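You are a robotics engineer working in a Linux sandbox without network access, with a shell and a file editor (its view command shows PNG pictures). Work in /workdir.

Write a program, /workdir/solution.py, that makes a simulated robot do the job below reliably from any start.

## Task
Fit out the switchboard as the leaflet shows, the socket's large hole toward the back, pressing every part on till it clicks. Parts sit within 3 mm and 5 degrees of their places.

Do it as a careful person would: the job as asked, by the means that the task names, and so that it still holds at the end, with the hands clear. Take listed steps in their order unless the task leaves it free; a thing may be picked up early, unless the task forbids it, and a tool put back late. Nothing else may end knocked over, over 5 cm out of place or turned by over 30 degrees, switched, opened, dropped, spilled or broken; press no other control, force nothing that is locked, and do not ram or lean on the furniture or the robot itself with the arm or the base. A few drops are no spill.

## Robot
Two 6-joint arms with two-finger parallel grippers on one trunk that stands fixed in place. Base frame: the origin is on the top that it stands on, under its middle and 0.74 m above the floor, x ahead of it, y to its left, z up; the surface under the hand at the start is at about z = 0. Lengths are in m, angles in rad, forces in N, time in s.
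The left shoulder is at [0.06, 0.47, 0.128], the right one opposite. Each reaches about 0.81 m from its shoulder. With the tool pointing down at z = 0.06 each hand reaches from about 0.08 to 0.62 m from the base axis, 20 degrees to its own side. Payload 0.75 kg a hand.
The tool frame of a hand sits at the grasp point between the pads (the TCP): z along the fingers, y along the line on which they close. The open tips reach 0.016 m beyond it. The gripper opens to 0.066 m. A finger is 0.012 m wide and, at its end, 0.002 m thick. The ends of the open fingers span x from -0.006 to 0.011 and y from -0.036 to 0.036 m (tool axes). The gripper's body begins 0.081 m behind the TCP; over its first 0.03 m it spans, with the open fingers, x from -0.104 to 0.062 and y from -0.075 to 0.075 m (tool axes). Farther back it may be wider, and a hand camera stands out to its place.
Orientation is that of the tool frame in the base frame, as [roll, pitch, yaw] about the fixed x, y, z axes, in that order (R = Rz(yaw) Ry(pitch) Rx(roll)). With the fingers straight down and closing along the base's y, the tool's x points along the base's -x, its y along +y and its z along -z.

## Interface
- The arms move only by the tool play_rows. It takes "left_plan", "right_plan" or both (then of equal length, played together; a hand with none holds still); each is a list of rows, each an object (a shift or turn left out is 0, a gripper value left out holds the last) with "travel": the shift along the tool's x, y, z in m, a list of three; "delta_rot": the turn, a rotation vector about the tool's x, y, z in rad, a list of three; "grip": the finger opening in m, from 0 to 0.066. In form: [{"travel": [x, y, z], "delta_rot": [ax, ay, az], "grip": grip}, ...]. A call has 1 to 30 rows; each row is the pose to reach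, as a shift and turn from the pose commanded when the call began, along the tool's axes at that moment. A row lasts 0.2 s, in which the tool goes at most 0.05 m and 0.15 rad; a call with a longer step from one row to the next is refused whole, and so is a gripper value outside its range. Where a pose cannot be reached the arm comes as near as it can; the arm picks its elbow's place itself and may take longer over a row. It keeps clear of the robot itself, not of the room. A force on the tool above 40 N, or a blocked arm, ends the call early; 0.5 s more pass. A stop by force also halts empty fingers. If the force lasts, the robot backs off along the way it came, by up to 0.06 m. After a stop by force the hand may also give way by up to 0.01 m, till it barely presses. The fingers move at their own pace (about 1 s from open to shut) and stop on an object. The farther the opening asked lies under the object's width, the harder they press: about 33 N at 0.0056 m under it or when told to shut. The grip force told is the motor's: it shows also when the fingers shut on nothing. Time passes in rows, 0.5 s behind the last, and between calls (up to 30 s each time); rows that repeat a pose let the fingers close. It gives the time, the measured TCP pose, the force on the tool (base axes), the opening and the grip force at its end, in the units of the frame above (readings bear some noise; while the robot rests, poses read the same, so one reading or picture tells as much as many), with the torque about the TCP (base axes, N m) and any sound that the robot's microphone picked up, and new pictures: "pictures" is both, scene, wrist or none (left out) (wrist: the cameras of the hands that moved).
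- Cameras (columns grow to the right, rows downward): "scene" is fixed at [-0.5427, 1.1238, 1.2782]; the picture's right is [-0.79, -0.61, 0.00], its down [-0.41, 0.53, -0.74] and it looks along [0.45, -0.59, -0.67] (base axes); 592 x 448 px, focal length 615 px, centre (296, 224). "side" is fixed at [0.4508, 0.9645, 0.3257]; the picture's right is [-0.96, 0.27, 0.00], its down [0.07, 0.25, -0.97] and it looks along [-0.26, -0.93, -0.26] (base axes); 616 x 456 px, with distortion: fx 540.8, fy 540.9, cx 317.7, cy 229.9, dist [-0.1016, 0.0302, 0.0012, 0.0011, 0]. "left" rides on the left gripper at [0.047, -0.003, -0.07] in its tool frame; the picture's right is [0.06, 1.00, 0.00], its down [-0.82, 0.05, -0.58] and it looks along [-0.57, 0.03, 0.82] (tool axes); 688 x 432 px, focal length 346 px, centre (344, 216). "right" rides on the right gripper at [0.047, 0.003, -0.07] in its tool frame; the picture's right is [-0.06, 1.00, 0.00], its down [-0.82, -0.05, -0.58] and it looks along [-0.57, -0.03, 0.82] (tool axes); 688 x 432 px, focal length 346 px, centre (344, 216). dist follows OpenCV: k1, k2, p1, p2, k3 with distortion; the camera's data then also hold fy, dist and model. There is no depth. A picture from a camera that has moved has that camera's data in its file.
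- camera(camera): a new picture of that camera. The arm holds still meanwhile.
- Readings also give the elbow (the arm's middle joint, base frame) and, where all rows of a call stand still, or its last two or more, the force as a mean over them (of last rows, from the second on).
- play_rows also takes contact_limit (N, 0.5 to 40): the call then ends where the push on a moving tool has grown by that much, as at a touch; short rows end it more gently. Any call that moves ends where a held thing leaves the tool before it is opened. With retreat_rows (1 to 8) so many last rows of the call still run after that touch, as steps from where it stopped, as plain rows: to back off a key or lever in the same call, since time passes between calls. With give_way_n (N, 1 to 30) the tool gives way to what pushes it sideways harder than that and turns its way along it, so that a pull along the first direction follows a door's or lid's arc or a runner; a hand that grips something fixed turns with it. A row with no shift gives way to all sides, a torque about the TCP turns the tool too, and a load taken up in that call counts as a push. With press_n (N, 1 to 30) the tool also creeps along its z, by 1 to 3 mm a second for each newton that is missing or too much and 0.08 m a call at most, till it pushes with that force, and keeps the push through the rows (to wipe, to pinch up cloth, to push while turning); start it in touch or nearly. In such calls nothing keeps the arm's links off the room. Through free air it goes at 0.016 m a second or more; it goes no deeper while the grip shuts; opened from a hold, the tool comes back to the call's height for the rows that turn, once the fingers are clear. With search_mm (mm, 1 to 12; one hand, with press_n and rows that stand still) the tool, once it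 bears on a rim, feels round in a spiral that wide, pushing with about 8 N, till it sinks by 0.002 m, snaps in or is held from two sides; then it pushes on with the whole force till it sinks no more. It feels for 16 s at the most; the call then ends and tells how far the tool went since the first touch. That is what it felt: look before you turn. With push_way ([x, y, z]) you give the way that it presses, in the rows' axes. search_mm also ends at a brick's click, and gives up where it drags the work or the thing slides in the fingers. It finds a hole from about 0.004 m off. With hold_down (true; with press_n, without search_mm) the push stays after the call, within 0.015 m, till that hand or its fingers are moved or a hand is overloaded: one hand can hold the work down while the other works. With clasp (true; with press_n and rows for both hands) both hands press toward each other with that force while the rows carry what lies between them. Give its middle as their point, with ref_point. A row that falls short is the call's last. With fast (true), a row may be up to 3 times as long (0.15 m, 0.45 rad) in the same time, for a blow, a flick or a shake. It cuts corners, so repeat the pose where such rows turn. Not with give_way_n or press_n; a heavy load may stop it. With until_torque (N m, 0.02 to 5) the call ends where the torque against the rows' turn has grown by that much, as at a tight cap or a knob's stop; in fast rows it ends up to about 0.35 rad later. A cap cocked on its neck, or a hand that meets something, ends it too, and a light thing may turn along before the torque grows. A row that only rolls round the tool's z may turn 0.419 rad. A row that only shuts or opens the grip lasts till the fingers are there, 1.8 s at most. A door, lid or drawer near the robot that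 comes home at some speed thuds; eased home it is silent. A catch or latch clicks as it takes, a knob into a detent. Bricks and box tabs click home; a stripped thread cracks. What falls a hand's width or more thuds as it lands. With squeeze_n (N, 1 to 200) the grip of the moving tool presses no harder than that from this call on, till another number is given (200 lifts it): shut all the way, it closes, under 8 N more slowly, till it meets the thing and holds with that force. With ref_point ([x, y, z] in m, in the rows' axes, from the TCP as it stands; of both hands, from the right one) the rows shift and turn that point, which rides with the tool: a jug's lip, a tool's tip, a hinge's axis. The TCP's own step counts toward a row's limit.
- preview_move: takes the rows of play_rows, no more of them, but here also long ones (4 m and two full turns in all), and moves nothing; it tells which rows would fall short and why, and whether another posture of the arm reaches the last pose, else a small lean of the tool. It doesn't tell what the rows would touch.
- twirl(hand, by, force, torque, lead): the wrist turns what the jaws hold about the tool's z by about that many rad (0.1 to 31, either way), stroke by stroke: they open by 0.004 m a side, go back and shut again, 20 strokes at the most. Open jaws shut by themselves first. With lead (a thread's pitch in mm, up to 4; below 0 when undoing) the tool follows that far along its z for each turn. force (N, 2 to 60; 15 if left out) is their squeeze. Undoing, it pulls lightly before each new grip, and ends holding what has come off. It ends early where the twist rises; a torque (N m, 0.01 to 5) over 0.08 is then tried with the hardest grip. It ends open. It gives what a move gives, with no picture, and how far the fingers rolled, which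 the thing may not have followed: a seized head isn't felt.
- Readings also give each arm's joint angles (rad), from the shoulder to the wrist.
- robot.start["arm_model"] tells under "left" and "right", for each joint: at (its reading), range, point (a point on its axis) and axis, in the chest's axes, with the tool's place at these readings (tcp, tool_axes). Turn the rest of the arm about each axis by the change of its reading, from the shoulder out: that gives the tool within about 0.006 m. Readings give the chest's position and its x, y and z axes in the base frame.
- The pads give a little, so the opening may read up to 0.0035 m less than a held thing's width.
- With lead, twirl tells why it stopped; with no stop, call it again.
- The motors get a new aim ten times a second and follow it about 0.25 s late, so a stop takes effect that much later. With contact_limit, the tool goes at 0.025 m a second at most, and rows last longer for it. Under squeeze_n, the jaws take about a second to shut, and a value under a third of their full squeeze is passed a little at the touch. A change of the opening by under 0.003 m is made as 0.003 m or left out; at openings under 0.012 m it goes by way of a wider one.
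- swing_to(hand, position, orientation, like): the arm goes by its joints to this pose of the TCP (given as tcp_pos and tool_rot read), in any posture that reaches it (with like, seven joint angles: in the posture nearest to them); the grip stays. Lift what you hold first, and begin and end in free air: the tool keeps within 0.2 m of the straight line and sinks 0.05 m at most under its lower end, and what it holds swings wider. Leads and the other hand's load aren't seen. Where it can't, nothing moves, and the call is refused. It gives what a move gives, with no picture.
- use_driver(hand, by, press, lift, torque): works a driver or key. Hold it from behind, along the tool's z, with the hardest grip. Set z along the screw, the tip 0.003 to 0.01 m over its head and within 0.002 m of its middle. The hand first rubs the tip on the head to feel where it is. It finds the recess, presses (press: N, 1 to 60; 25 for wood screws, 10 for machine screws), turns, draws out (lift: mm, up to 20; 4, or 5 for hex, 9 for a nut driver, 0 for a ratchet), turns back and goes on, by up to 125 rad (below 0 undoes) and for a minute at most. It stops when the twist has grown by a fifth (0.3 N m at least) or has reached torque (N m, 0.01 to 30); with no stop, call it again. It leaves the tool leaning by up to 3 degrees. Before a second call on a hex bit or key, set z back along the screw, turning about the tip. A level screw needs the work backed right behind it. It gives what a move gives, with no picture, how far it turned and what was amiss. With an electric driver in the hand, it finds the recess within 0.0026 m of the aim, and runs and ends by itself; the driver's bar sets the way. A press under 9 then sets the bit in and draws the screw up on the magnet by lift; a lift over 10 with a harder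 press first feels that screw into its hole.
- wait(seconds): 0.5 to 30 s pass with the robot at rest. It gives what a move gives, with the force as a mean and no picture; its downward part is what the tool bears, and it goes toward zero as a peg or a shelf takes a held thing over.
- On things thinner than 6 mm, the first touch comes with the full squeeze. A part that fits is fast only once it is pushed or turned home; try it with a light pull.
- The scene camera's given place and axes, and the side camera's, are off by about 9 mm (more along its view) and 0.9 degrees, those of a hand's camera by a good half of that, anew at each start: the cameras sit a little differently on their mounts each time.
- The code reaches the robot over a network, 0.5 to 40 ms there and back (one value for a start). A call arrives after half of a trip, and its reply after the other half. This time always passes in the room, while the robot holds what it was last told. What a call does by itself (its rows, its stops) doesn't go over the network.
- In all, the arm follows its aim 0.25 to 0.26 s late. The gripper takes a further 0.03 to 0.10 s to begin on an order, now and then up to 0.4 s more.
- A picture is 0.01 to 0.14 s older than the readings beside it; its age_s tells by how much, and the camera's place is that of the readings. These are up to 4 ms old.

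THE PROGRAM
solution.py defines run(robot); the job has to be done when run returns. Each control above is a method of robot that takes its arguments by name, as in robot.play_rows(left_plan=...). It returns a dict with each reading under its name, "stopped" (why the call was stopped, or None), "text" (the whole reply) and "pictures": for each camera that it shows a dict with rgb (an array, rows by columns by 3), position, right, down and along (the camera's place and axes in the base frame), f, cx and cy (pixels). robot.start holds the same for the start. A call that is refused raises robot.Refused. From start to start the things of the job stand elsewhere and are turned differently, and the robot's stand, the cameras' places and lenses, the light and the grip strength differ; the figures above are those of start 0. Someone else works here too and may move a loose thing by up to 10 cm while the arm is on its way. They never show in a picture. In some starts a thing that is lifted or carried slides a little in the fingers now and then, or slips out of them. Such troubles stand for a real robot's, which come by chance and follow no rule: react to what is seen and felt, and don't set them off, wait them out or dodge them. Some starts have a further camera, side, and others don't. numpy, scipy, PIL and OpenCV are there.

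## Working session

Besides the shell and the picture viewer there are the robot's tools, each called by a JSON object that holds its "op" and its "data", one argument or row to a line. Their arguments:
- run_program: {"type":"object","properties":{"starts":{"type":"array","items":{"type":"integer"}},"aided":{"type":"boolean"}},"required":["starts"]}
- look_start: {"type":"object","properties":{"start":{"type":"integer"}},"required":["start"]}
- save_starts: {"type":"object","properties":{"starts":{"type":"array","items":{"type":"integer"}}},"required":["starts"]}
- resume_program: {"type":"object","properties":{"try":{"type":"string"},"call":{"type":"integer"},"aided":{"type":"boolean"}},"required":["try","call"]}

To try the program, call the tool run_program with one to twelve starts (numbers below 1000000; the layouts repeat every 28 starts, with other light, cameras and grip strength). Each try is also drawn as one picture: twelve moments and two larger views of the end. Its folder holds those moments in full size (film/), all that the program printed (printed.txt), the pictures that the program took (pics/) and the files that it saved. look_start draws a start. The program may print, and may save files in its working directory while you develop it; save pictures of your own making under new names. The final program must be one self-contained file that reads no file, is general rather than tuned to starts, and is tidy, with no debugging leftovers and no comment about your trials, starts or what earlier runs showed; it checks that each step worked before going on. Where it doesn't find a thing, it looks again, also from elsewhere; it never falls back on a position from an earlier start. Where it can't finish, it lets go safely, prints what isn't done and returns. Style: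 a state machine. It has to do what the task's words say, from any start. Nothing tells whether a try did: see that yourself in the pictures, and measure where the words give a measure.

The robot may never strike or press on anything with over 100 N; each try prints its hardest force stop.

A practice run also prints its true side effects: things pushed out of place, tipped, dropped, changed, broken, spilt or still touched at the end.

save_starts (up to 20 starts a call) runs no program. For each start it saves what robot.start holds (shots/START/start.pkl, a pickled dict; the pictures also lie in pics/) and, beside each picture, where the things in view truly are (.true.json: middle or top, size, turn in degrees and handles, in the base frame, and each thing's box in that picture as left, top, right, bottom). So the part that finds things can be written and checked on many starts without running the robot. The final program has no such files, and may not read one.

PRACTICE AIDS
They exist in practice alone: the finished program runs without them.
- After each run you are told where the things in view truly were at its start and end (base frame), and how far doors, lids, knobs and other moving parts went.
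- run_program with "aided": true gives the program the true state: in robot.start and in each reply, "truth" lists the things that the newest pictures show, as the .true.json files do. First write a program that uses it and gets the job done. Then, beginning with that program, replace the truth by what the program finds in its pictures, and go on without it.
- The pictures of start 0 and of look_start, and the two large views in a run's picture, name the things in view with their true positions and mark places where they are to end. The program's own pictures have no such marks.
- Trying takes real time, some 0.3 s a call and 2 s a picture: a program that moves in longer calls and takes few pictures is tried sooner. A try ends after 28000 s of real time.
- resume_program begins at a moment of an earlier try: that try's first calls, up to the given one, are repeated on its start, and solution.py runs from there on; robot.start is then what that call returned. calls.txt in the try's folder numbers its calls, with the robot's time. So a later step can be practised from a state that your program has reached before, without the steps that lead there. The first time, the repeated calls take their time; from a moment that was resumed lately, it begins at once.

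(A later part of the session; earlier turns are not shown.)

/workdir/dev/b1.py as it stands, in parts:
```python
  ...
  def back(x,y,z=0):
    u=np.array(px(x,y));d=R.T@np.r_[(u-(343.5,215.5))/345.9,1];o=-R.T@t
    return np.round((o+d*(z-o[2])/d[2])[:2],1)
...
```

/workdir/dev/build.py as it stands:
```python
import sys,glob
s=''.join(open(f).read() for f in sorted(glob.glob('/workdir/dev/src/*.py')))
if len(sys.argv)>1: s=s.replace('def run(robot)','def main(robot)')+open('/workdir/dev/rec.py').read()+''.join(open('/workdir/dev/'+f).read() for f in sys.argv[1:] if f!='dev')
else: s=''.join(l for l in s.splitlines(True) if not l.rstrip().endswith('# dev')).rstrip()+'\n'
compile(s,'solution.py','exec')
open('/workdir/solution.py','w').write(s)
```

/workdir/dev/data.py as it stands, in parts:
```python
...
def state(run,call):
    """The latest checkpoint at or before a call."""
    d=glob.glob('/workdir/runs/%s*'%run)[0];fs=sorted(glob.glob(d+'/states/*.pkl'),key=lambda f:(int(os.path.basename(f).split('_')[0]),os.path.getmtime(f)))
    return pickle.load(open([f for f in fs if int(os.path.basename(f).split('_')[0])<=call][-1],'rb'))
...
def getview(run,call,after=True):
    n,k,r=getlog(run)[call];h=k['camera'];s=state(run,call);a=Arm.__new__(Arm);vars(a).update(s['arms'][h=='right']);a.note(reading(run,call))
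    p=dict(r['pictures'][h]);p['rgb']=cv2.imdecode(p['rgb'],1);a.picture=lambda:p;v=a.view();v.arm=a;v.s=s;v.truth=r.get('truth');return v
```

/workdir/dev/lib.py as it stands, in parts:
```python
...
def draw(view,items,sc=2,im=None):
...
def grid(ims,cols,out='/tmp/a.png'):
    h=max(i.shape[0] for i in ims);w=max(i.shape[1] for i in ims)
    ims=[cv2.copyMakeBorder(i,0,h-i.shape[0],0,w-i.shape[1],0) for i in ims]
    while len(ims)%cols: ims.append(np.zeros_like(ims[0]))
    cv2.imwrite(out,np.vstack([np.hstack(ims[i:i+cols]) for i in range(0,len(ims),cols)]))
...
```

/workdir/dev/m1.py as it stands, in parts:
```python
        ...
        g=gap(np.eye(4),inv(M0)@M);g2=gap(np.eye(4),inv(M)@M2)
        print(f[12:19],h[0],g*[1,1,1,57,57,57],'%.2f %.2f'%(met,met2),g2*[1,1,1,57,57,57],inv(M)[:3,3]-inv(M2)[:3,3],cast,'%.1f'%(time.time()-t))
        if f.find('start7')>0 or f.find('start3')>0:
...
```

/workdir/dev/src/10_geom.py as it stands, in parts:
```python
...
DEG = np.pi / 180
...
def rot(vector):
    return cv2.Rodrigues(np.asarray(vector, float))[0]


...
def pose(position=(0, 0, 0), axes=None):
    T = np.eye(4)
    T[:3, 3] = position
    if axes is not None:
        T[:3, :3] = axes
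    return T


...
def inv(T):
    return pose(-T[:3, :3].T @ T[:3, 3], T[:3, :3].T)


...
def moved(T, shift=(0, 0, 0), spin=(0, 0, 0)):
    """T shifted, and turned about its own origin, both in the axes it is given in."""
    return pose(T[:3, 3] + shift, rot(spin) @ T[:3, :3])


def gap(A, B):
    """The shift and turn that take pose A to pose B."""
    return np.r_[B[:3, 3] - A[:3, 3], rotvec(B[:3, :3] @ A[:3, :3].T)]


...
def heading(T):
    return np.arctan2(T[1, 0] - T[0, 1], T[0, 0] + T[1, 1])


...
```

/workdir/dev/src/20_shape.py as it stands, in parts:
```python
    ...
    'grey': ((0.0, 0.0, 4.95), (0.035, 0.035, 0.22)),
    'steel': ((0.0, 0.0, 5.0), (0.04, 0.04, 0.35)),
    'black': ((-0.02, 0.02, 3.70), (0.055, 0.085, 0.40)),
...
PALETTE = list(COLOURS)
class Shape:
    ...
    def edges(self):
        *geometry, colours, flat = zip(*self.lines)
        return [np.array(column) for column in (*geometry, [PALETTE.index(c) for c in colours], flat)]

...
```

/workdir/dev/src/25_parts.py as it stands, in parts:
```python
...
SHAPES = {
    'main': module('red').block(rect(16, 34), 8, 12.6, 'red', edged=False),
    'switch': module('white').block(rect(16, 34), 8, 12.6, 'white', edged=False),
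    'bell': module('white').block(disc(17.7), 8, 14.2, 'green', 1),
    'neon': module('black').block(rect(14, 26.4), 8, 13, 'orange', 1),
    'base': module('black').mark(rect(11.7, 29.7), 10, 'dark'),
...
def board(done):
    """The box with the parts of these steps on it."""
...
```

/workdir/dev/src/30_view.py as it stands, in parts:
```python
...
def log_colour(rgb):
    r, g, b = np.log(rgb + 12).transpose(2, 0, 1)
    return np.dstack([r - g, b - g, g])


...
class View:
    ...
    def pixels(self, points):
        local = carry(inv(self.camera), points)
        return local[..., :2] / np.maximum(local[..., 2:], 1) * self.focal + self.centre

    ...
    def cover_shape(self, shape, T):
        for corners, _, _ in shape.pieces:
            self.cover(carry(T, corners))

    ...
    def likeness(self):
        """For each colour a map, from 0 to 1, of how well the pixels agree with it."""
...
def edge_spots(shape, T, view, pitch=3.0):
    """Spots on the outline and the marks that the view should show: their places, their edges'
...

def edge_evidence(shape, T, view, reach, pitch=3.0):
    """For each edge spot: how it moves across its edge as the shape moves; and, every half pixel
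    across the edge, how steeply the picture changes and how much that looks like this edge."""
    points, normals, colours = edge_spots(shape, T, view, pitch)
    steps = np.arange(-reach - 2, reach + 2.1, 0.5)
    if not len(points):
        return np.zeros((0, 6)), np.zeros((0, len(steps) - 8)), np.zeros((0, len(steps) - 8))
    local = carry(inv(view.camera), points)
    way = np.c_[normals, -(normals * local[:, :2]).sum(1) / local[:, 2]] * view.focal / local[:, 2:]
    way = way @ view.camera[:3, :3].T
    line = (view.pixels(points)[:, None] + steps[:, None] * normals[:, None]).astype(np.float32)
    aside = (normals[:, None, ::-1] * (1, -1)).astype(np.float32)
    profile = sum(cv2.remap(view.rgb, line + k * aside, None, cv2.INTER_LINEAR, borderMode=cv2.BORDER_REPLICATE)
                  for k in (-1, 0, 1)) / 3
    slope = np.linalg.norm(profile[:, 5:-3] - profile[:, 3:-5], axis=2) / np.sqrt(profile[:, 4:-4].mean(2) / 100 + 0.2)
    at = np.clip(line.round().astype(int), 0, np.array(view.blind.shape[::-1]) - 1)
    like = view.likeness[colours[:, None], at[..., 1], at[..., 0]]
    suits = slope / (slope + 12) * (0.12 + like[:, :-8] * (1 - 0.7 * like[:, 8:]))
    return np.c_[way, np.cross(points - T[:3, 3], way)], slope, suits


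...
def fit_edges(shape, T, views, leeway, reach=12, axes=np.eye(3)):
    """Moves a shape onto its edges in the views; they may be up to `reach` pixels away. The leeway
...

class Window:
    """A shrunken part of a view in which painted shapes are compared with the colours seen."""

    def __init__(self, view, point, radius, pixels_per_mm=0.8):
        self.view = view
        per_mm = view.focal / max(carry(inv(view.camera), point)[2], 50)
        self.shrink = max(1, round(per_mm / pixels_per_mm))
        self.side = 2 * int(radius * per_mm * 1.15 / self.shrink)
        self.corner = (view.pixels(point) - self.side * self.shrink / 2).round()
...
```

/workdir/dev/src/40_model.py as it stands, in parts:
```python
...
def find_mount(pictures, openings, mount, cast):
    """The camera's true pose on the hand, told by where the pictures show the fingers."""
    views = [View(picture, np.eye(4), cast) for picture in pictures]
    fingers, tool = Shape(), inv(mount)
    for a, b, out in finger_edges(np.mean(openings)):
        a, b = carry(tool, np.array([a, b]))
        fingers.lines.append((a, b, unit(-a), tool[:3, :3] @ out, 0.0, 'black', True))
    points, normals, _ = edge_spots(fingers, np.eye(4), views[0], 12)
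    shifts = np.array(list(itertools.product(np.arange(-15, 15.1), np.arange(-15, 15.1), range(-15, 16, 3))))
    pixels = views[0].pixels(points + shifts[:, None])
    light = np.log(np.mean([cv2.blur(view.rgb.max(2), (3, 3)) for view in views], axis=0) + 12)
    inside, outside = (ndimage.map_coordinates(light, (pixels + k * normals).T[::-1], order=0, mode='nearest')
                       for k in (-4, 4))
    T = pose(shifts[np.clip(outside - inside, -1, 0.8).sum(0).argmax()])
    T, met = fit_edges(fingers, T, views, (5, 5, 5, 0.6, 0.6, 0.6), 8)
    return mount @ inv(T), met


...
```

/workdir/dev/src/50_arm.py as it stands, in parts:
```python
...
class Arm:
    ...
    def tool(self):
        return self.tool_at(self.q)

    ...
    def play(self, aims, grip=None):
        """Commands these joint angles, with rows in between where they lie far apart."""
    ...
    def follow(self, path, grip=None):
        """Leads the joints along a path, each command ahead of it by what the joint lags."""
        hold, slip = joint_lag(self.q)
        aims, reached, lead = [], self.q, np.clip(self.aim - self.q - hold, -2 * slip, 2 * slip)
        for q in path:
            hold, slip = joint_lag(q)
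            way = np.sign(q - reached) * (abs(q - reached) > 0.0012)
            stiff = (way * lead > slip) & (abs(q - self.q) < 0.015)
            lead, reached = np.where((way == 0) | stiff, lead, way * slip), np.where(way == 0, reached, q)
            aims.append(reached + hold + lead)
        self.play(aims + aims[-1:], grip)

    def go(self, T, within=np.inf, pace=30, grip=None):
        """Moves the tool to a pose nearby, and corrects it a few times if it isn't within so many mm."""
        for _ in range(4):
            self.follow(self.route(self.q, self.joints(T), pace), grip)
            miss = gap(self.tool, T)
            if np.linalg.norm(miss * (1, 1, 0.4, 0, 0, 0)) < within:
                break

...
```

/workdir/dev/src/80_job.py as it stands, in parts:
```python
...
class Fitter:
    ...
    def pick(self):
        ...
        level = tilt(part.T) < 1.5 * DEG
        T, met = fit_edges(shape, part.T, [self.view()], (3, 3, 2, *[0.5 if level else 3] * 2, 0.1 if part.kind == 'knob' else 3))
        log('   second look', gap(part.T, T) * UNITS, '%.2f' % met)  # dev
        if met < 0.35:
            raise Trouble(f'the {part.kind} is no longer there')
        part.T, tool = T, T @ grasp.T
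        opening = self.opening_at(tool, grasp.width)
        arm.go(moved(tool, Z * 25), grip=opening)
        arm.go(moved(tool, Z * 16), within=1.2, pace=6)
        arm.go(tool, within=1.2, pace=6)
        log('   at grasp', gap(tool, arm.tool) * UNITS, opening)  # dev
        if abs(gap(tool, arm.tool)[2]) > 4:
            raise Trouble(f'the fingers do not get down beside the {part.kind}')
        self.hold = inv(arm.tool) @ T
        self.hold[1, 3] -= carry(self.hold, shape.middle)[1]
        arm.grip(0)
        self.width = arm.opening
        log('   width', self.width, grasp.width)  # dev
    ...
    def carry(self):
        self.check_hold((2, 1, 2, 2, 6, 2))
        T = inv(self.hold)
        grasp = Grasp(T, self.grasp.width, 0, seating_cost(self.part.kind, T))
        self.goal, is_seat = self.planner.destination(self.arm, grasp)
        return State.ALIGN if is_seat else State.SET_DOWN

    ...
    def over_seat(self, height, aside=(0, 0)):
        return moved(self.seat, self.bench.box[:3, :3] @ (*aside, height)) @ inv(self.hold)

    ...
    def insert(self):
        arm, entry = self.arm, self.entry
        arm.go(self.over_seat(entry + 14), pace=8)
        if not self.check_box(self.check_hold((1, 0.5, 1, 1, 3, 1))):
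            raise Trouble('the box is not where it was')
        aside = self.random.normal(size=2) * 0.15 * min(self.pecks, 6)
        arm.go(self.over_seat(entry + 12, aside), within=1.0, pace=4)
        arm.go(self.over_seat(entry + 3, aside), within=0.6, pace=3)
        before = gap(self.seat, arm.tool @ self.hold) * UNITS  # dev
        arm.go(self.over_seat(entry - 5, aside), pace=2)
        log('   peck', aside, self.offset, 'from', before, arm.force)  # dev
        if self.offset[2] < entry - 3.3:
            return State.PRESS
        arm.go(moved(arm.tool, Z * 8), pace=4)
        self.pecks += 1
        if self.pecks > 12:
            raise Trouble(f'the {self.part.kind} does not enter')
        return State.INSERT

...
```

View /tmp/a.png

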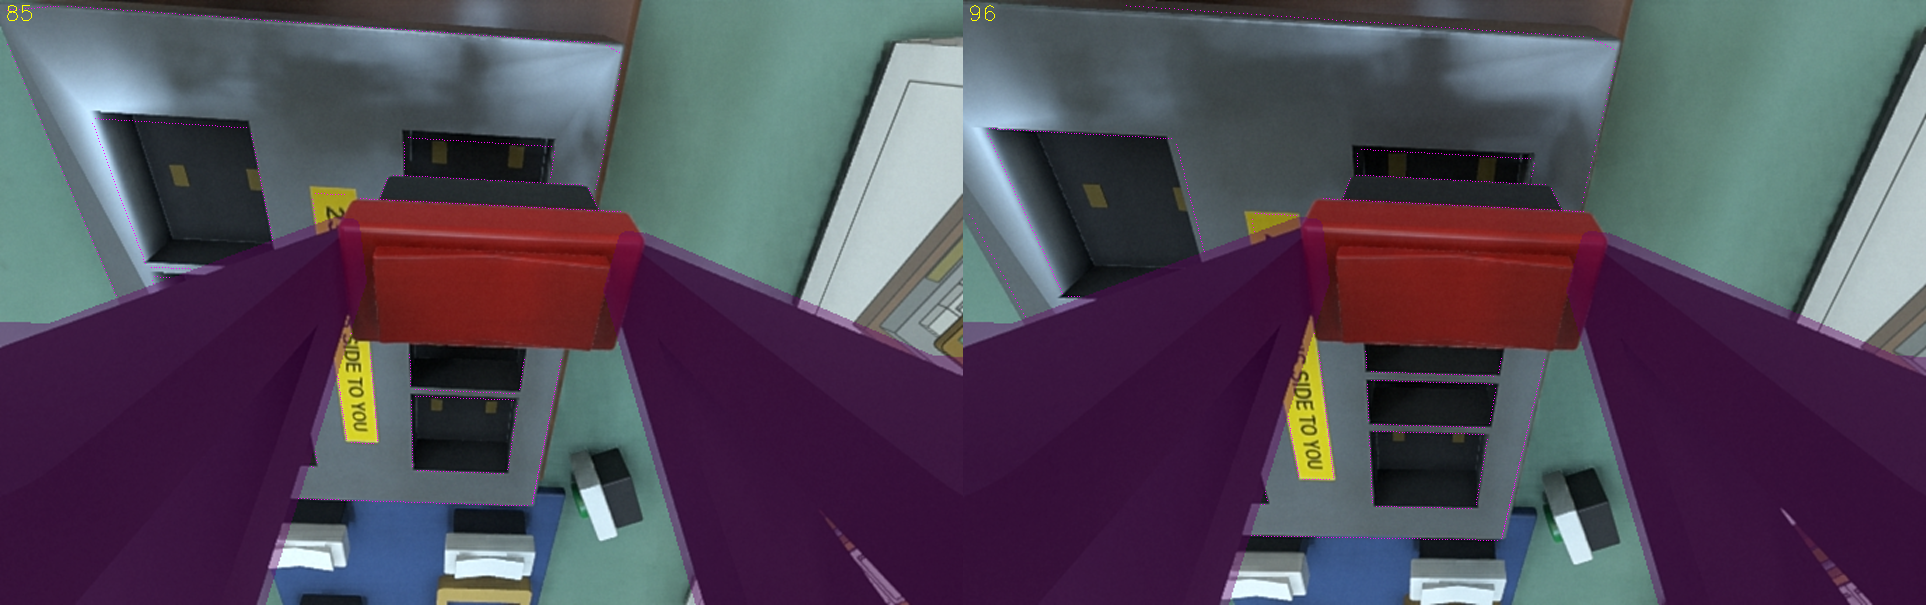

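```bash
cd /workdir/dev; cat > v2.py <<'E'
from data import *
U=np.array([1,1,1,57.3,57.3,57.3])
run='015_start2';ims=[]
for c in (79,85,87,96):
    v=getview(run,c);s=state(run,c+1);b=s['bench'];B=board(tuple(b['done']));H=s['f']['hold'];S=SHAPES['main'];v.cover_shape(S,v.arm.tool@H)
    L=state(run,68)['bench']['box'];L=pose((*L[:2,3],38),rot(Z*heading(L)))
    for lee,reach in(((3,3,1,.4,.4,1.5),12),((4,4,4,1,1,1.5),12),((4,4,4,2,2,2),12),((4,4,4,2,2,2),20)):
        T,m=fit_edges(B,L,[v],lee,reach);T2,m2=fit_edges(B,T,[v],lee,6);print(c,lee,gap(L,T)*U,'%.2f'%m,gap(L,T2)*U,'%.2f'%m2)
    ims.append(draw(v,[(B,T2,'')],1.4))
grid(ims[1::2],2)
E
python3 v2.py
```

```text
79 (3, 3, 1, 0.4, 0.4, 1.5) [ 0.13 -1.51 -0.66 -0.35  0.24  0.24] 0.57 [ 0.05 -1.92 -1.85 -0.77 -0.27 -0.04] 0.54
79 (4, 4, 4, 1, 1, 1.5) [ 0.07 -2.02 -1.85 -0.64 -0.28 -0.12] 0.60 [ 0.2  -1.98 -1.75 -0.62 -0.1  -0.27] 0.58
79 (4, 4, 4, 2, 2, 2) [ 0.17 -2.   -1.78 -0.62 -0.14 -0.22] 0.59 [ 0.15 -2.01 -1.79 -0.62 -0.16 -0.21] 0.59
79 (4, 4, 4, 2, 2, 2) [ 0.16 -1.98 -1.79 -0.66 -0.11 -0.25] 0.58 [ 0.02 -1.82 -1.87 -0.89 -0.31  0.04] 0.54
85 (3, 3, 1, 0.4, 0.4, 1.5) [ 0.15 -2.06 -0.42  0.35  0.14 -0.19] 0.60 [ 0.2  -2.09 -0.29  0.47  0.03 -0.21] 0.64
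85 (4, 4, 4, 1, 1, 1.5) [-0.03 -1.91 -1.83 -0.71 -0.17 -0.15] 0.60 [ 0.1  -1.92 -1.73 -0.61 -0.08 -0.26] 0.60
85 (4, 4, 4, 2, 2, 2) [ 0.18 -1.92 -1.66 -0.57 -0.03 -0.29] 0.60 [ 0.17 -1.91 -1.69 -0.59 -0.04 -0.29] 0.59
85 (4, 4, 4, 2, 2, 2) [ 0.01 -1.67 -0.69 -0.21  0.31  0.14] 0.58 [ 0.18 -1.91 -1.68 -0.59 -0.02 -0.3 ] 0.59
87 (3, 3, 1, 0.4, 0.4, 1.5) [ 0.19 -0.5   0.49 -0.05 -0.25 -0.04] 0.85 [ 0.19 -0.5   0.5  -0.04 -0.25 -0.03] 0.85
87 (4, 4, 4, 1, 1, 1.5) [ 0.38 -1.83 -1.23 -0.81 -0.13 -0.6 ] 0.65 [ 0.37 -1.84 -1.25 -0.82 -0.13 -0.6 ] 0.64
87 (4, 4, 4, 2, 2, 2) [ 0.38 -1.84 -1.24 -0.81 -0.13 -0.6 ] 0.64 [ 0.37 -1.84 -1.25 -0.81 -0.13 -0.61] 0.64
87 (4, 4, 4, 2, 2, 2) [ 0.38 -1.83 -1.24 -0.81 -0.13 -0.6 ] 0.64 [ 0.37 -1.84 -1.24 -0.81 -0.13 -0.61] 0.64
96 (3, 3, 1, 0.4, 0.4, 1.5) [ 0.49 -0.38  0.32 -0.05 -0.34  0.01] 0.86 [ 0.49 -0.38  0.32 -0.04 -0.35  0.01] 0.86
96 (4, 4, 4, 1, 1, 1.5) [ 0.79 -2.63 -1.91 -0.84 -0.01 -0.49] 0.57 [ 0.61 -2.68 -1.95 -0.84 -0.06 -0.41] 0.58
96 (4, 4, 4, 2, 2, 2) [ 0.71 -2.65 -1.9  -0.82 -0.01 -0.45] 0.58 [ 0.79 -2.66 -1.96 -0.86 -0.07 -0.44] 0.57
96 (4, 4, 4, 2, 2, 2) [ 0.62 -2.68 -1.96 -0.84 -0.07 -0.41] 0.58 [ 0.65 -2.68 -1.95 -0.84 -0.07 -0.41] 0.58
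```

View /tmp/a.png

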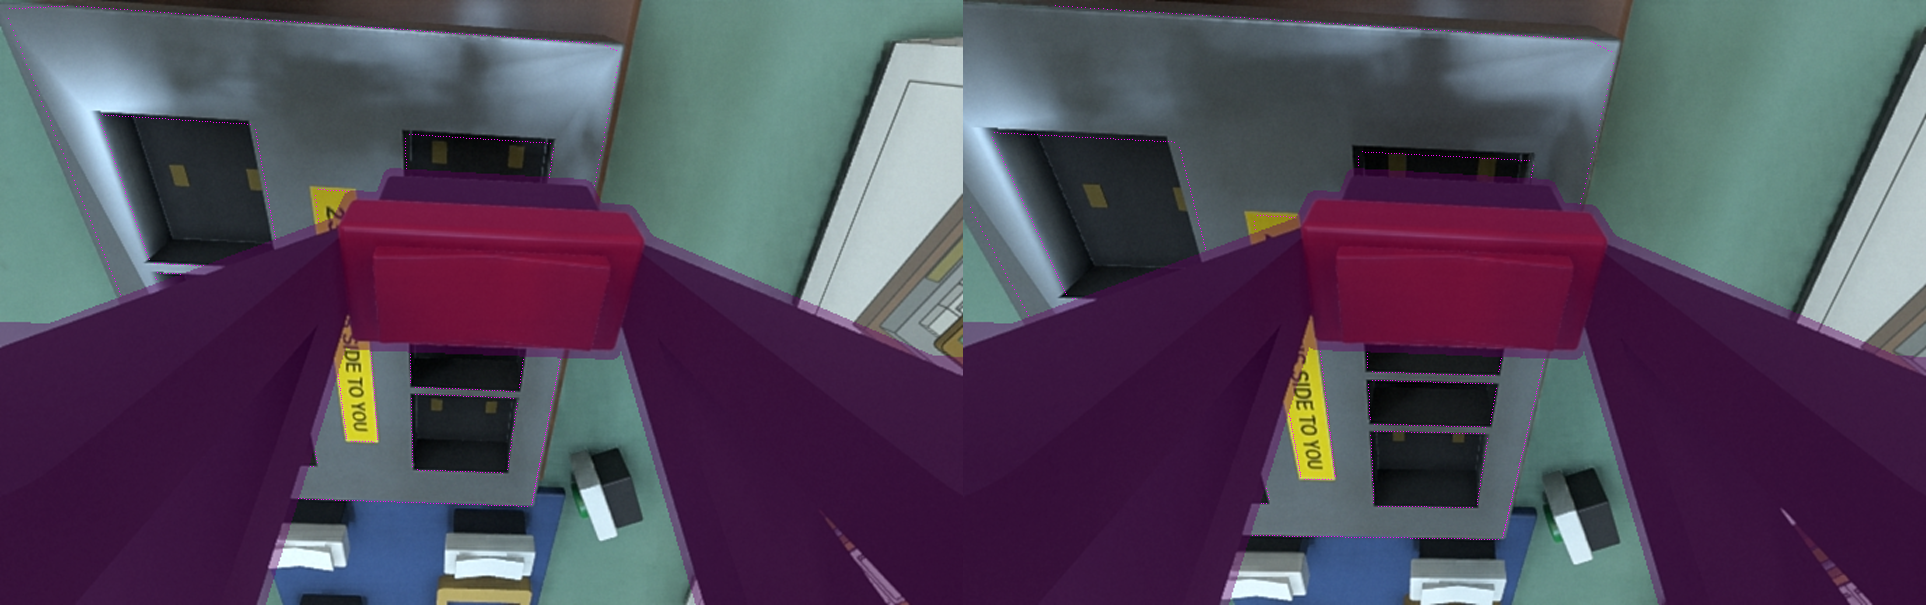

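```bash
cd /workdir/dev; cat > v3.py <<'E'
from data import *
U=np.array([1,1,1,57.3,57.3,57.3])
run='015_start2';c=96
v=getview(run,c);s=state(run,c+1);b=s['bench'];B=board(tuple(b['done']));H=s['f']['hold'];S=SHAPES['main'];v.cover_shape(S,v.arm.tool@H)
L=state(run,68)['bench']['box'];L=pose((*L[:2,3],38),rot(Z*heading(L)))
t=time.time();G=fit_edges(B,L,[v],(3,3,1,.4,.4,1.5),12)[0];print(time.time()-t);t=time.time();W=fit_edges(B,L,[v],(4,4,4,2,2,2),12)[0];print(time.time()-t)
for T in(G,W):
    t=time.time();m,sl,su=edge_evidence(B,T,v,6);P,N,C=edge_spots(B,T,v);print(time.time()-t)
    print(len(m),'suits',su[:,10:15].max(1).mean(),'slope',(sl/(sl+12))[:,10:15].max(1).mean())
    for k in np.unique(C): print('  ',PALETTE[k],(C==k).sum(),'%.2f %.2f'%(su[C==k,10:15].max(1).mean(),(sl/(sl+12))[C==k,10:15].max(1).mean()))
print(v.cast)
col=log_colour(cv2.GaussianBlur(v.rgb,(0,0),.7))-v.cast
for p in((300,60),(200,150),(100,50),(130,140),(330,110),(320,310),(250,280),(350,10)): print(p,col[p[1],p[0]])
E
python3 v3.py
```

```text
0.12939691543579102
0.029009342193603516
0.004506826400756836
688 suits 0.53567976 slope 0.739612
   steel 258 0.52 0.65
   black 356 0.46 0.79
   yellow 74 0.92 0.84
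0.010195016860961914
716 suits 0.5628328 slope 0.6684608
   steel 300 0.70 0.67
   black 342 0.40 0.65
   yellow 74 0.77 0.75
[-0.11  0.06  0.06]
(300, 60) [0.03 0.   4.34]
(200, 150) [ 0.05 -0.12  4.58]
(100, 50) [-0.   -0.01  4.53]
(130, 140) [0.01 0.   3.89]
(330, 110) [ 0.09 -0.03  2.91]
(320, 310) [-0.01  0.02  3.61]
(250, 280) [ 0.14 -1.32  5.3 ]
(350, 10) [0.03 0.03 4.58]
```

```bash
cd /workdir/dev; cat q2.py; python3 - <<'E'
p='/workdir/dev/src/30_view.py';s=open(p).read()
i=s.index('def edge_evidence');j=s.index('class Window')
new='''def edge_evidence(shape, T, views, reach, pitch=3.0):
    """For each edge spot: how it moves across its edge as the shape moves; and, every half pixel
    across the edge, how steeply the picture changes and how well the colours there suit this edge."""
    steps = np.arange(-reach - 2, reach + 2.1, 0.5)
    evidence = [(np.zeros((0, 6)), *np.zeros((2, 0, len(steps) - 8)))]
    for view in views:
        points, normals, colours = edge_spots(shape, T, view, pitch)
        if not len(points):
            continue
        local = carry(inv(view.camera), points)
        way = np.c_[normals, -(normals * local[:, :2]).sum(1) / local[:, 2]] * view.focal / local[:, 2:]
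        way = way @ view.camera[:3, :3].T
        line = (view.pixels(points)[:, None] + steps[:, None] * normals[:, None]).astype(np.float32)
        aside = (normals[:, None, ::-1] * (1, -1)).astype(np.float32)
        profile = sum(cv2.remap(view.rgb, line + k * aside, None, cv2.INTER_LINEAR, borderMode=cv2.BORDER_REPLICATE)
                      for k in (-1, 0, 1)) / 3
        slope = np.linalg.norm(profile[:, 5:-3] - profile[:, 3:-5], axis=2) / np.sqrt(profile[:, 4:-4].mean(2) / 100 + 0.2)
        at = np.clip(line.round().astype(int), 0, np.array(view.blind.shape[::-1]) - 1)
        like = view.likeness[colours[:, None], at[..., 1], at[..., 0]]
        evidence.append((np.c_[way, np.cross(points - T[:3, 3], way)], slope, like[:, :-8] * (1 - 0.7 * like[:, 8:])))
    return [np.vstack(column) for column in zip(*evidence)]


def seek_edges(shape, T, views, stiffness, reach):
    """Poses near T at which most edge spots fall on edges, looked for by random tries; from one to
    the next, colour counts less."""
    motion, slope, like = edge_evidence(shape, T, views, reach, 5)
    if len(motion) < 8:
        return
    motion, slope, like = (column[::len(motion) // 150 + 1] for column in (motion, slope, like))
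    random = np.random.default_rng(0)
    for trust in (0.9, 0.7, 0.4, 0.0):
        suits, best = slope / (slope + 12) * (1 - trust + trust * like), np.zeros((1, 6))
        for width in (reach / 2, reach / 5, reach / 10 + 0.5, 1.0):
            spread = np.linalg.cholesky(np.linalg.inv(stiffness + motion.T @ motion / len(motion) / width ** 2 * 3))
            tries = np.vstack([best, np.repeat(best, 1600 // len(best), 0) + random.normal(size=(1600, 6)) @ spread.T])
            blur = 0.4 * width + 0.6
            soft = cv2.GaussianBlur(cv2.dilate(suits, np.ones((1, 2 * int(blur) + 1))), (4 * int(blur) + 1, 1), blur)
            at = np.clip((tries @ motion.T + reach) * 2 + 0.5, 0, 4 * reach).astype(int)
            scores = soft[np.arange(len(motion)), at].mean(1) - 0.004 * ((tries @ stiffness) * tries).sum(1)
            best = tries[np.argsort(-scores)[:20]]
        yield moved(T, best[0, :3], best[0, 3:])


def settle_on_edges(shape, T, views, stiffness, prior):
    """Draws a shape onto the nearest edges. Gives a score, the pose and the share of edges met."""
    steps = np.arange(-5, 5.1, 0.5)
    for spread in (2, 1.5, 1, 1):
        motion, slope, like = edge_evidence(shape, T, views, 6)
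        if len(motion) < 12:
            return -1.0, prior, 0.0
        peaks = (slope[:, 2:-2] >= slope[:, 3:-1]) & (slope[:, 2:-2] > slope[:, 1:-3])
        score = peaks * (slope / (slope + 12) * (0.12 + like))[:, 2:-2] * np.exp(-0.5 * (steps / spread) ** 2)
        rows, best = np.arange(len(score)), score.argmax(1)
        before, peak, after = (slope[rows, best + k] for k in (0, 2, 4))
        offset = steps[best] + np.clip((before - after) / (2 * (before - 2 * peak + after) - 1e-6), -0.5, 0.5)
        clear, step = (score.max(1) > 0.003) * peak ** 2 / (peak ** 2 + 64), np.zeros(6)
        for _ in range(4):
            weighted = motion.T * clear / (1 + ((offset - motion @ step) / (0.6 * spread)) ** 2)
            step = np.linalg.solve(stiffness + weighted @ motion, stiffness @ gap(T, prior) + weighted @ offset)
        T = moved(T, step[:3], step[3:])
    met, strayed = clear * (abs(offset - motion @ step) < 0.9), gap(prior, T)
    return np.mean(met * (0.6 + 0.4 * like[rows, best + 2])) - 0.004 * strayed @ stiffness @ strayed, T, met.mean()


def fit_edges(shape, T, views, leeway, reach=12, axes=np.eye(3)):
    """Moves a shape onto its edges in the views; they may be up to `reach` pixels away. The leeway
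    (mm and degrees, in the given axes) holds it back. Gives the pose and the share of edges met."""
    scaled = np.kron(np.eye(2), axes) / (np.array(leeway) * (1, 1, 1, DEG, DEG, DEG))
    stiffness = scaled @ scaled.T
    starts = [T, *seek_edges(shape, T, views, stiffness, reach)]
    return max((settle_on_edges(shape, start, views, stiffness, T) for start in starts), key=lambda fit: fit[0])[1:]


'''
s=s[:i]+new+s[j:]
open(p,'w').write(s)
p='/workdir/dev/src/20_shape.py';s=open(p).read()
s=s.replace("'steel': ((0.0, 0.0, 5.0), (0.04, 0.04, 0.35))","'steel': ((0.0, 0.0, 4.85), (0.04, 0.05, 0.38))")
open(p,'w').write(s)
p='/workdir/dev/src/40_model.py';s=open(p).read()
s=s.replace("range(-15, 16, 3))))","range(-24, 25, 3))))")
open(p,'w').write(s)
E
python3 v2.py; cat /tmp/p3.txt | tail -n +8
```

```text
from data import *
O=pickle.load(open('/tmp/close.pkl','rb'));rng=np.random.default_rng(1);R={}
t0=time.time()
for o in O:
    v=mkview(o);S=SHAPES[o['k']];up=o['t']['tilt']==0;T=o['T']@turn(Z*np.pi/2*(o['k']=='frame'))
    if up: T=pose(T[:3,3],rot(Z*np.arctan2(T[1,0],T[0,0])))
    lee=(4,4,4,.7,.7,5) if up else (4,4,4,8,8,6)
    A,m=fit_edges(S,T,[v],lee);d=[]
    for i in range(3):
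        B,mb=fit_edges(S,moved(A,rng.normal(size=3)*2,rng.normal(size=3)*DEG*((0,0,4) if up else 5)*(.4 if o['k']=='frame' else 1)),[v],lee,14);g=gap(A,B);d.append(max(np.linalg.norm(g[:2]),abs(g[2])/2,np.linalg.norm(g[3:])*20*(o['k']!='knob')))
    R.setdefault((o['k'],up),[]).append((m,o['met'],np.mean(np.array(d)>1.2),abs(tilt(A)/DEG-o['t']['tilt'])))
for k in sorted(R): r=np.array(R[k]);print(k,len(r),'met',np.percentile(r[:,0],[10,50]),'old',np.percentile(r[:,1],[10,50]),'bad %.2f'%r[:,2].mean(),'tilt',np.percentile(r[:,3],[50,90]))
print(time.time()-t0)
79 (3, 3, 1, 0.4, 0.4, 1.5) [ 0.31 -0.41  0.21  0.12 -0.27 -0.06] 0.84 [ 0.31 -0.42  0.21  0.12 -0.28 -0.06] 0.84
79 (4, 4, 4, 1, 1, 1.5) [ 0.31 -0.42  0.21  0.12 -0.28 -0.06] 0.84 [ 0.31 -0.42  0.21  0.12 -0.28 -0.06] 0.84
79 (4, 4, 4, 2, 2, 2) [ 0.31 -0.42  0.21  0.12 -0.28 -0.06] 0.84 [ 0.31 -0.42  0.21  0.12 -0.28 -0.06] 0.84
79 (4, 4, 4, 2, 2, 2) [ 0.31 -0.42  0.21  0.12 -0.28 -0.06] 0.84 [ 0.31 -0.42  0.21  0.12 -0.28 -0.06] 0.84
85 (3, 3, 1, 0.4, 0.4, 1.5) [ 0.27 -0.15  0.4   0.14 -0.29 -0.05] 0.85 [ 0.27 -0.15  0.4   0.15 -0.31 -0.05] 0.85
85 (4, 4, 4, 1, 1, 1.5) [ 0.27 -0.15  0.4   0.15 -0.31 -0.05] 0.85 [ 0.27 -0.15  0.4   0.15 -0.32 -0.05] 0.85
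85 (4, 4, 4, 2, 2, 2) [ 0.27 -0.15  0.4   0.15 -0.32 -0.05] 0.85 [ 0.27 -0.15  0.4   0.15 -0.32 -0.05] 0.85
85 (4, 4, 4, 2, 2, 2) [ 0.27 -0.15  0.4   0.15 -0.31 -0.05] 0.85 [ 0.27 -0.15  0.4   0.15 -0.32 -0.05] 0.85
87 (3, 3, 1, 0.4, 0.4, 1.5) [ 0.19 -0.5   0.49 -0.04 -0.24 -0.04] 0.86 [ 0.19 -0.5   0.5  -0.04 -0.26 -0.03] 0.85
87 (4, 4, 4, 1, 1, 1.5) [ 0.19 -0.5   0.5  -0.04 -0.25 -0.03] 0.86 [ 0.2  -0.5   0.5  -0.04 -0.26 -0.03] 0.85
87 (4, 4, 4, 2, 2, 2) [ 0.19 -0.5   0.5  -0.04 -0.25 -0.03] 0.85 [ 0.2  -0.5   0.5  -0.04 -0.26 -0.03] 0.85
87 (4, 4, 4, 2, 2, 2) [ 0.19 -0.5   0.5  -0.04 -0.25 -0.03] 0.85 [ 0.2  -0.5   0.5  -0.04 -0.26 -0.03] 0.85
96 (3, 3, 1, 0.4, 0.4, 1.5) [ 0.49 -0.38  0.32 -0.05 -0.34  0.01] 0.86 [ 0.48 -0.38  0.32 -0.04 -0.35  0.01] 0.86
96 (4, 4, 4, 1, 1, 1.5) [ 0.48 -0.38  0.32 -0.04 -0.35  0.01] 0.86 [ 0.48 -0.38  0.32 -0.04 -0.35  0.01] 0.86
96 (4, 4, 4, 2, 2, 2) [ 0.48 -0.38  0.32 -0.04 -0.35  0.01] 0.86 [ 0.48 -0.38  0.32 -0.04 -0.35  0.01] 0.86
96 (4, 4, 4, 2, 2, 2) [ 0.49 -0.38  0.32 -0.04 -0.35  0.01] 0.86 [ 0.48 -0.38  0.32 -0.04 -0.35  0.01] 0.86
7 66s 0main l!(10 c10>10 @163,194 t84) l(39 c10>45 @165,130 t0) l(0 c21>0) | 6swit l(7 c16>2 @163,194 t84) l(39 c10>45 @165,130 t0) l(0 c21>0) | 8swit r(17 c7>13 @298,-259 t84) r(39 c15>45 @300,-260 t0) r(0 c27>0) | 9bell r(12 c14>29 @299,-254 t84) r(39 c16>45 @290,-190 t0) r(0 c27>0) | 10knob r(23 c8>22)
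```

```bash
cd /workdir/dev; pgrep -af p3.py; python3 q2.py; python3 - <<'E'
p='/workdir/dev/src/80_job.py';s=open(p).read()
s=s.replace('''        arm.go(self.over_seat(entry + 12, aside), within=1.0, pace=4)
        arm.go(self.over_seat(entry + 3, aside), within=0.6, pace=3)
''','''        arm.go(self.over_seat(entry + 9, aside), pace=3)
        arm.go(self.over_seat(entry + 3, aside), pace=3)
''')
s=s.replace("arm.go(moved(tool, Z * 16), within=1.2, pace=6)\n        arm.go(tool, within=1.2, pace=6)","arm.go(moved(tool, Z * 16), within=2.5, pace=6)\n        arm.go(tool, within=1.8, pace=6)")
open(p,'w').write(s)
p='/workdir/dev/src/50_arm.py';s=open(p).read()
s=s.replace("        self.play(aims + aims[-1:], grip)\n","        before = (self.q, self.aim)  # dev\n        self.play(aims + aims[-1:], grip)\n        moves(self.name, *before, path, aims, self.q)  # dev\n")
open(p,'w').write(s)
E
cat >> rec.py <<'E'
def moves(*a):
    with open('moves.pkl', 'ab') as f: pickle.dump((REC.base + REC.n - 1, *a), f)
E
python3 build.py dev
```

```text
('base', False) 2 met [0.84 0.9 ] old [0.61 0.63] bad 0.50 tilt [1.29 1.83]
('base', True) 13 met [0.75 0.82] old [0.53 0.71] bad 0.00 tilt [0.14 0.37]
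('bell', False) 7 met [0.82 0.85] old [0.66 0.71] bad 0.00 tilt [0.81 3.28]
('bell', True) 13 met [0.82 0.88] old [0.65 0.83] bad 0.05 tilt [0.26 0.95]
('carrier', False) 4 met [0.77 0.88] old [0.62 0.73] bad 0.33 tilt [1.43 5.17]
('carrier', True) 14 met [0.63 0.85] old [0.63 0.72] bad 0.38 tilt [0.32 0.5 ]
('frame', False) 14 met [0.86 0.9 ] old [0.85 0.91] bad 0.00 tilt [0.52 1.48]
('frame', True) 14 met [0.78 0.94] old [0.71 0.92] bad 0.05 tilt [0.35 0.61]
('knob', True) 7 met [0.94 0.94] old [0.78 0.94] bad 0.00 tilt [0.35 0.6 ]
('main', False) 14 met [0.72 0.79] old [0.51 0.57] bad 0.24 tilt [2.29 7.92]
('main', True) 9 met [0.8  0.88] old [0.63 0.7 ] bad 0.30 tilt [0.56 1.68]
('neon', True) 18 met [0.75 0.88] old [0.53 0.62] bad 0.06 tilt [0.12 0.75]
('regulator', True) 10 met [0.67 0.8 ] old [0.64 0.77] bad 0.10 tilt [0.91 1.54]
('socket', False) 2 met [0.91 0.91] old [0.65 0.65] bad 0.00 tilt [0.48 0.53]
('socket', True) 16 met [0.87 0.95] old [0.76 0.84] bad 0.00 tilt [0.43 1.63]
('switch', False) 26 met [0.72 0.88] old [0.55 0.73] bad 0.29 tilt [1.43 6.92]
('switch', True) 37 met [0.84 0.93] old [0.53 0.72] bad 0.19 tilt [0.62 1.16]
96.366042137146
```

{"op": "run_program", "data": {
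  "starts": [2],
  "aided": true
}}

```text
start 2: the program ran to its end; ended at 1196 s after 689 calls; force stops 0; side effects: sb carrier is still touched; picture: runs/016_start2/film.png
truly, at the start (base frame, m): switchboard box middle [0.293, 0.007, 0.019], turned -90.0 degrees; red main switch middle [0.253, 0.331, 0.02], turned -90.0 degrees; black fuse base middle [0.253, -0.239, 0.019], turned -90.0 degrees; orange neon indicator middle [0.253, 0.203, 0.02], turned -90.0 degrees; white switch module middle [0.253, -0.137, 0.02], turned -90.0 degrees; grey fan regulator middle [0.248, -0.328, 0.024], turned 149.0 degrees; three pin socket module middle [0.253, 0.267, 0.019], turned -90.0 degrees; white switch module middle [0.254, 0.397, 0.017], turned -27.0 degrees; white switch module middle [0.348, 0.155, 0.02], turned -90.0 degrees; white switch module middle [0.348, -0.141, 0.02], turned -90.0 degrees; green bell push middle [0.404, -0.107, 0.011], turned 23.0 degrees; china fuse carrier middle [0.253, 0.153, 0.017], turned -90.0 degrees; black regulator knob middle [0.088, -0.277, 0.008], turned 95.0 degrees; gold cover frame middle [0.35, 0.297, 0.011], turned -90.0 degrees; gold cover frame middle [0.35, -0.283, 0.011], turned -90.0 degrees; right module board middle [0.303, -0.253, 0.003], turned -90.0 degrees
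truly, at the end (base frame, m): switchboard box middle [0.293, 0.007, 0.019], turned -90.0 degrees; red main switch middle [0.331, 0.063, 0.037], turned -90.0 degrees; black fuse base middle [0.331, 0.041, 0.036], turned 90.0 degrees; orange neon indicator middle [0.331, 0.018, 0.037], turned 90.0 degrees; white switch module middle [0.255, -0.027, 0.037], turned -90.0 degrees; grey fan regulator middle [0.331, -0.038, 0.041], turned -90.0 degrees; three pin socket module middle [0.255, 0.052, 0.036], turned -90.0 degrees; white switch module middle [0.255, 0.018, 0.037], turned -90.0 degrees; white switch module middle [0.255, -0.004, 0.037], turned -90.0 degrees; white switch module middle [0.331, -0.004, 0.037], turned 90.0 degrees; green bell push middle [0.255, -0.049, 0.038], turned -90.0 degrees; china fuse carrier middle [0.347, 0.427, 0.22], turned 0.0 degrees; black regulator knob middle [0.331, -0.038, 0.056], turned -148.0 degrees; gold cover frame middle [0.35, 0.297, 0.011], turned -90.0 degrees; gold cover frame middle [0.35, -0.283, 0.011], turned -90.0 degrees; left module board middle [0.303, 0.267, 0.003], turned -90.0 degrees
step 2: the base is not where it was seen
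step 2: the base is not where it was seen
step 2: no base is in sight
step 9: no switch is in sight
step 11: the knob is not where it was seen
step 11: no knob is in sight
step 12: the carrier does not enter
not done: carrier, frame, frame
```

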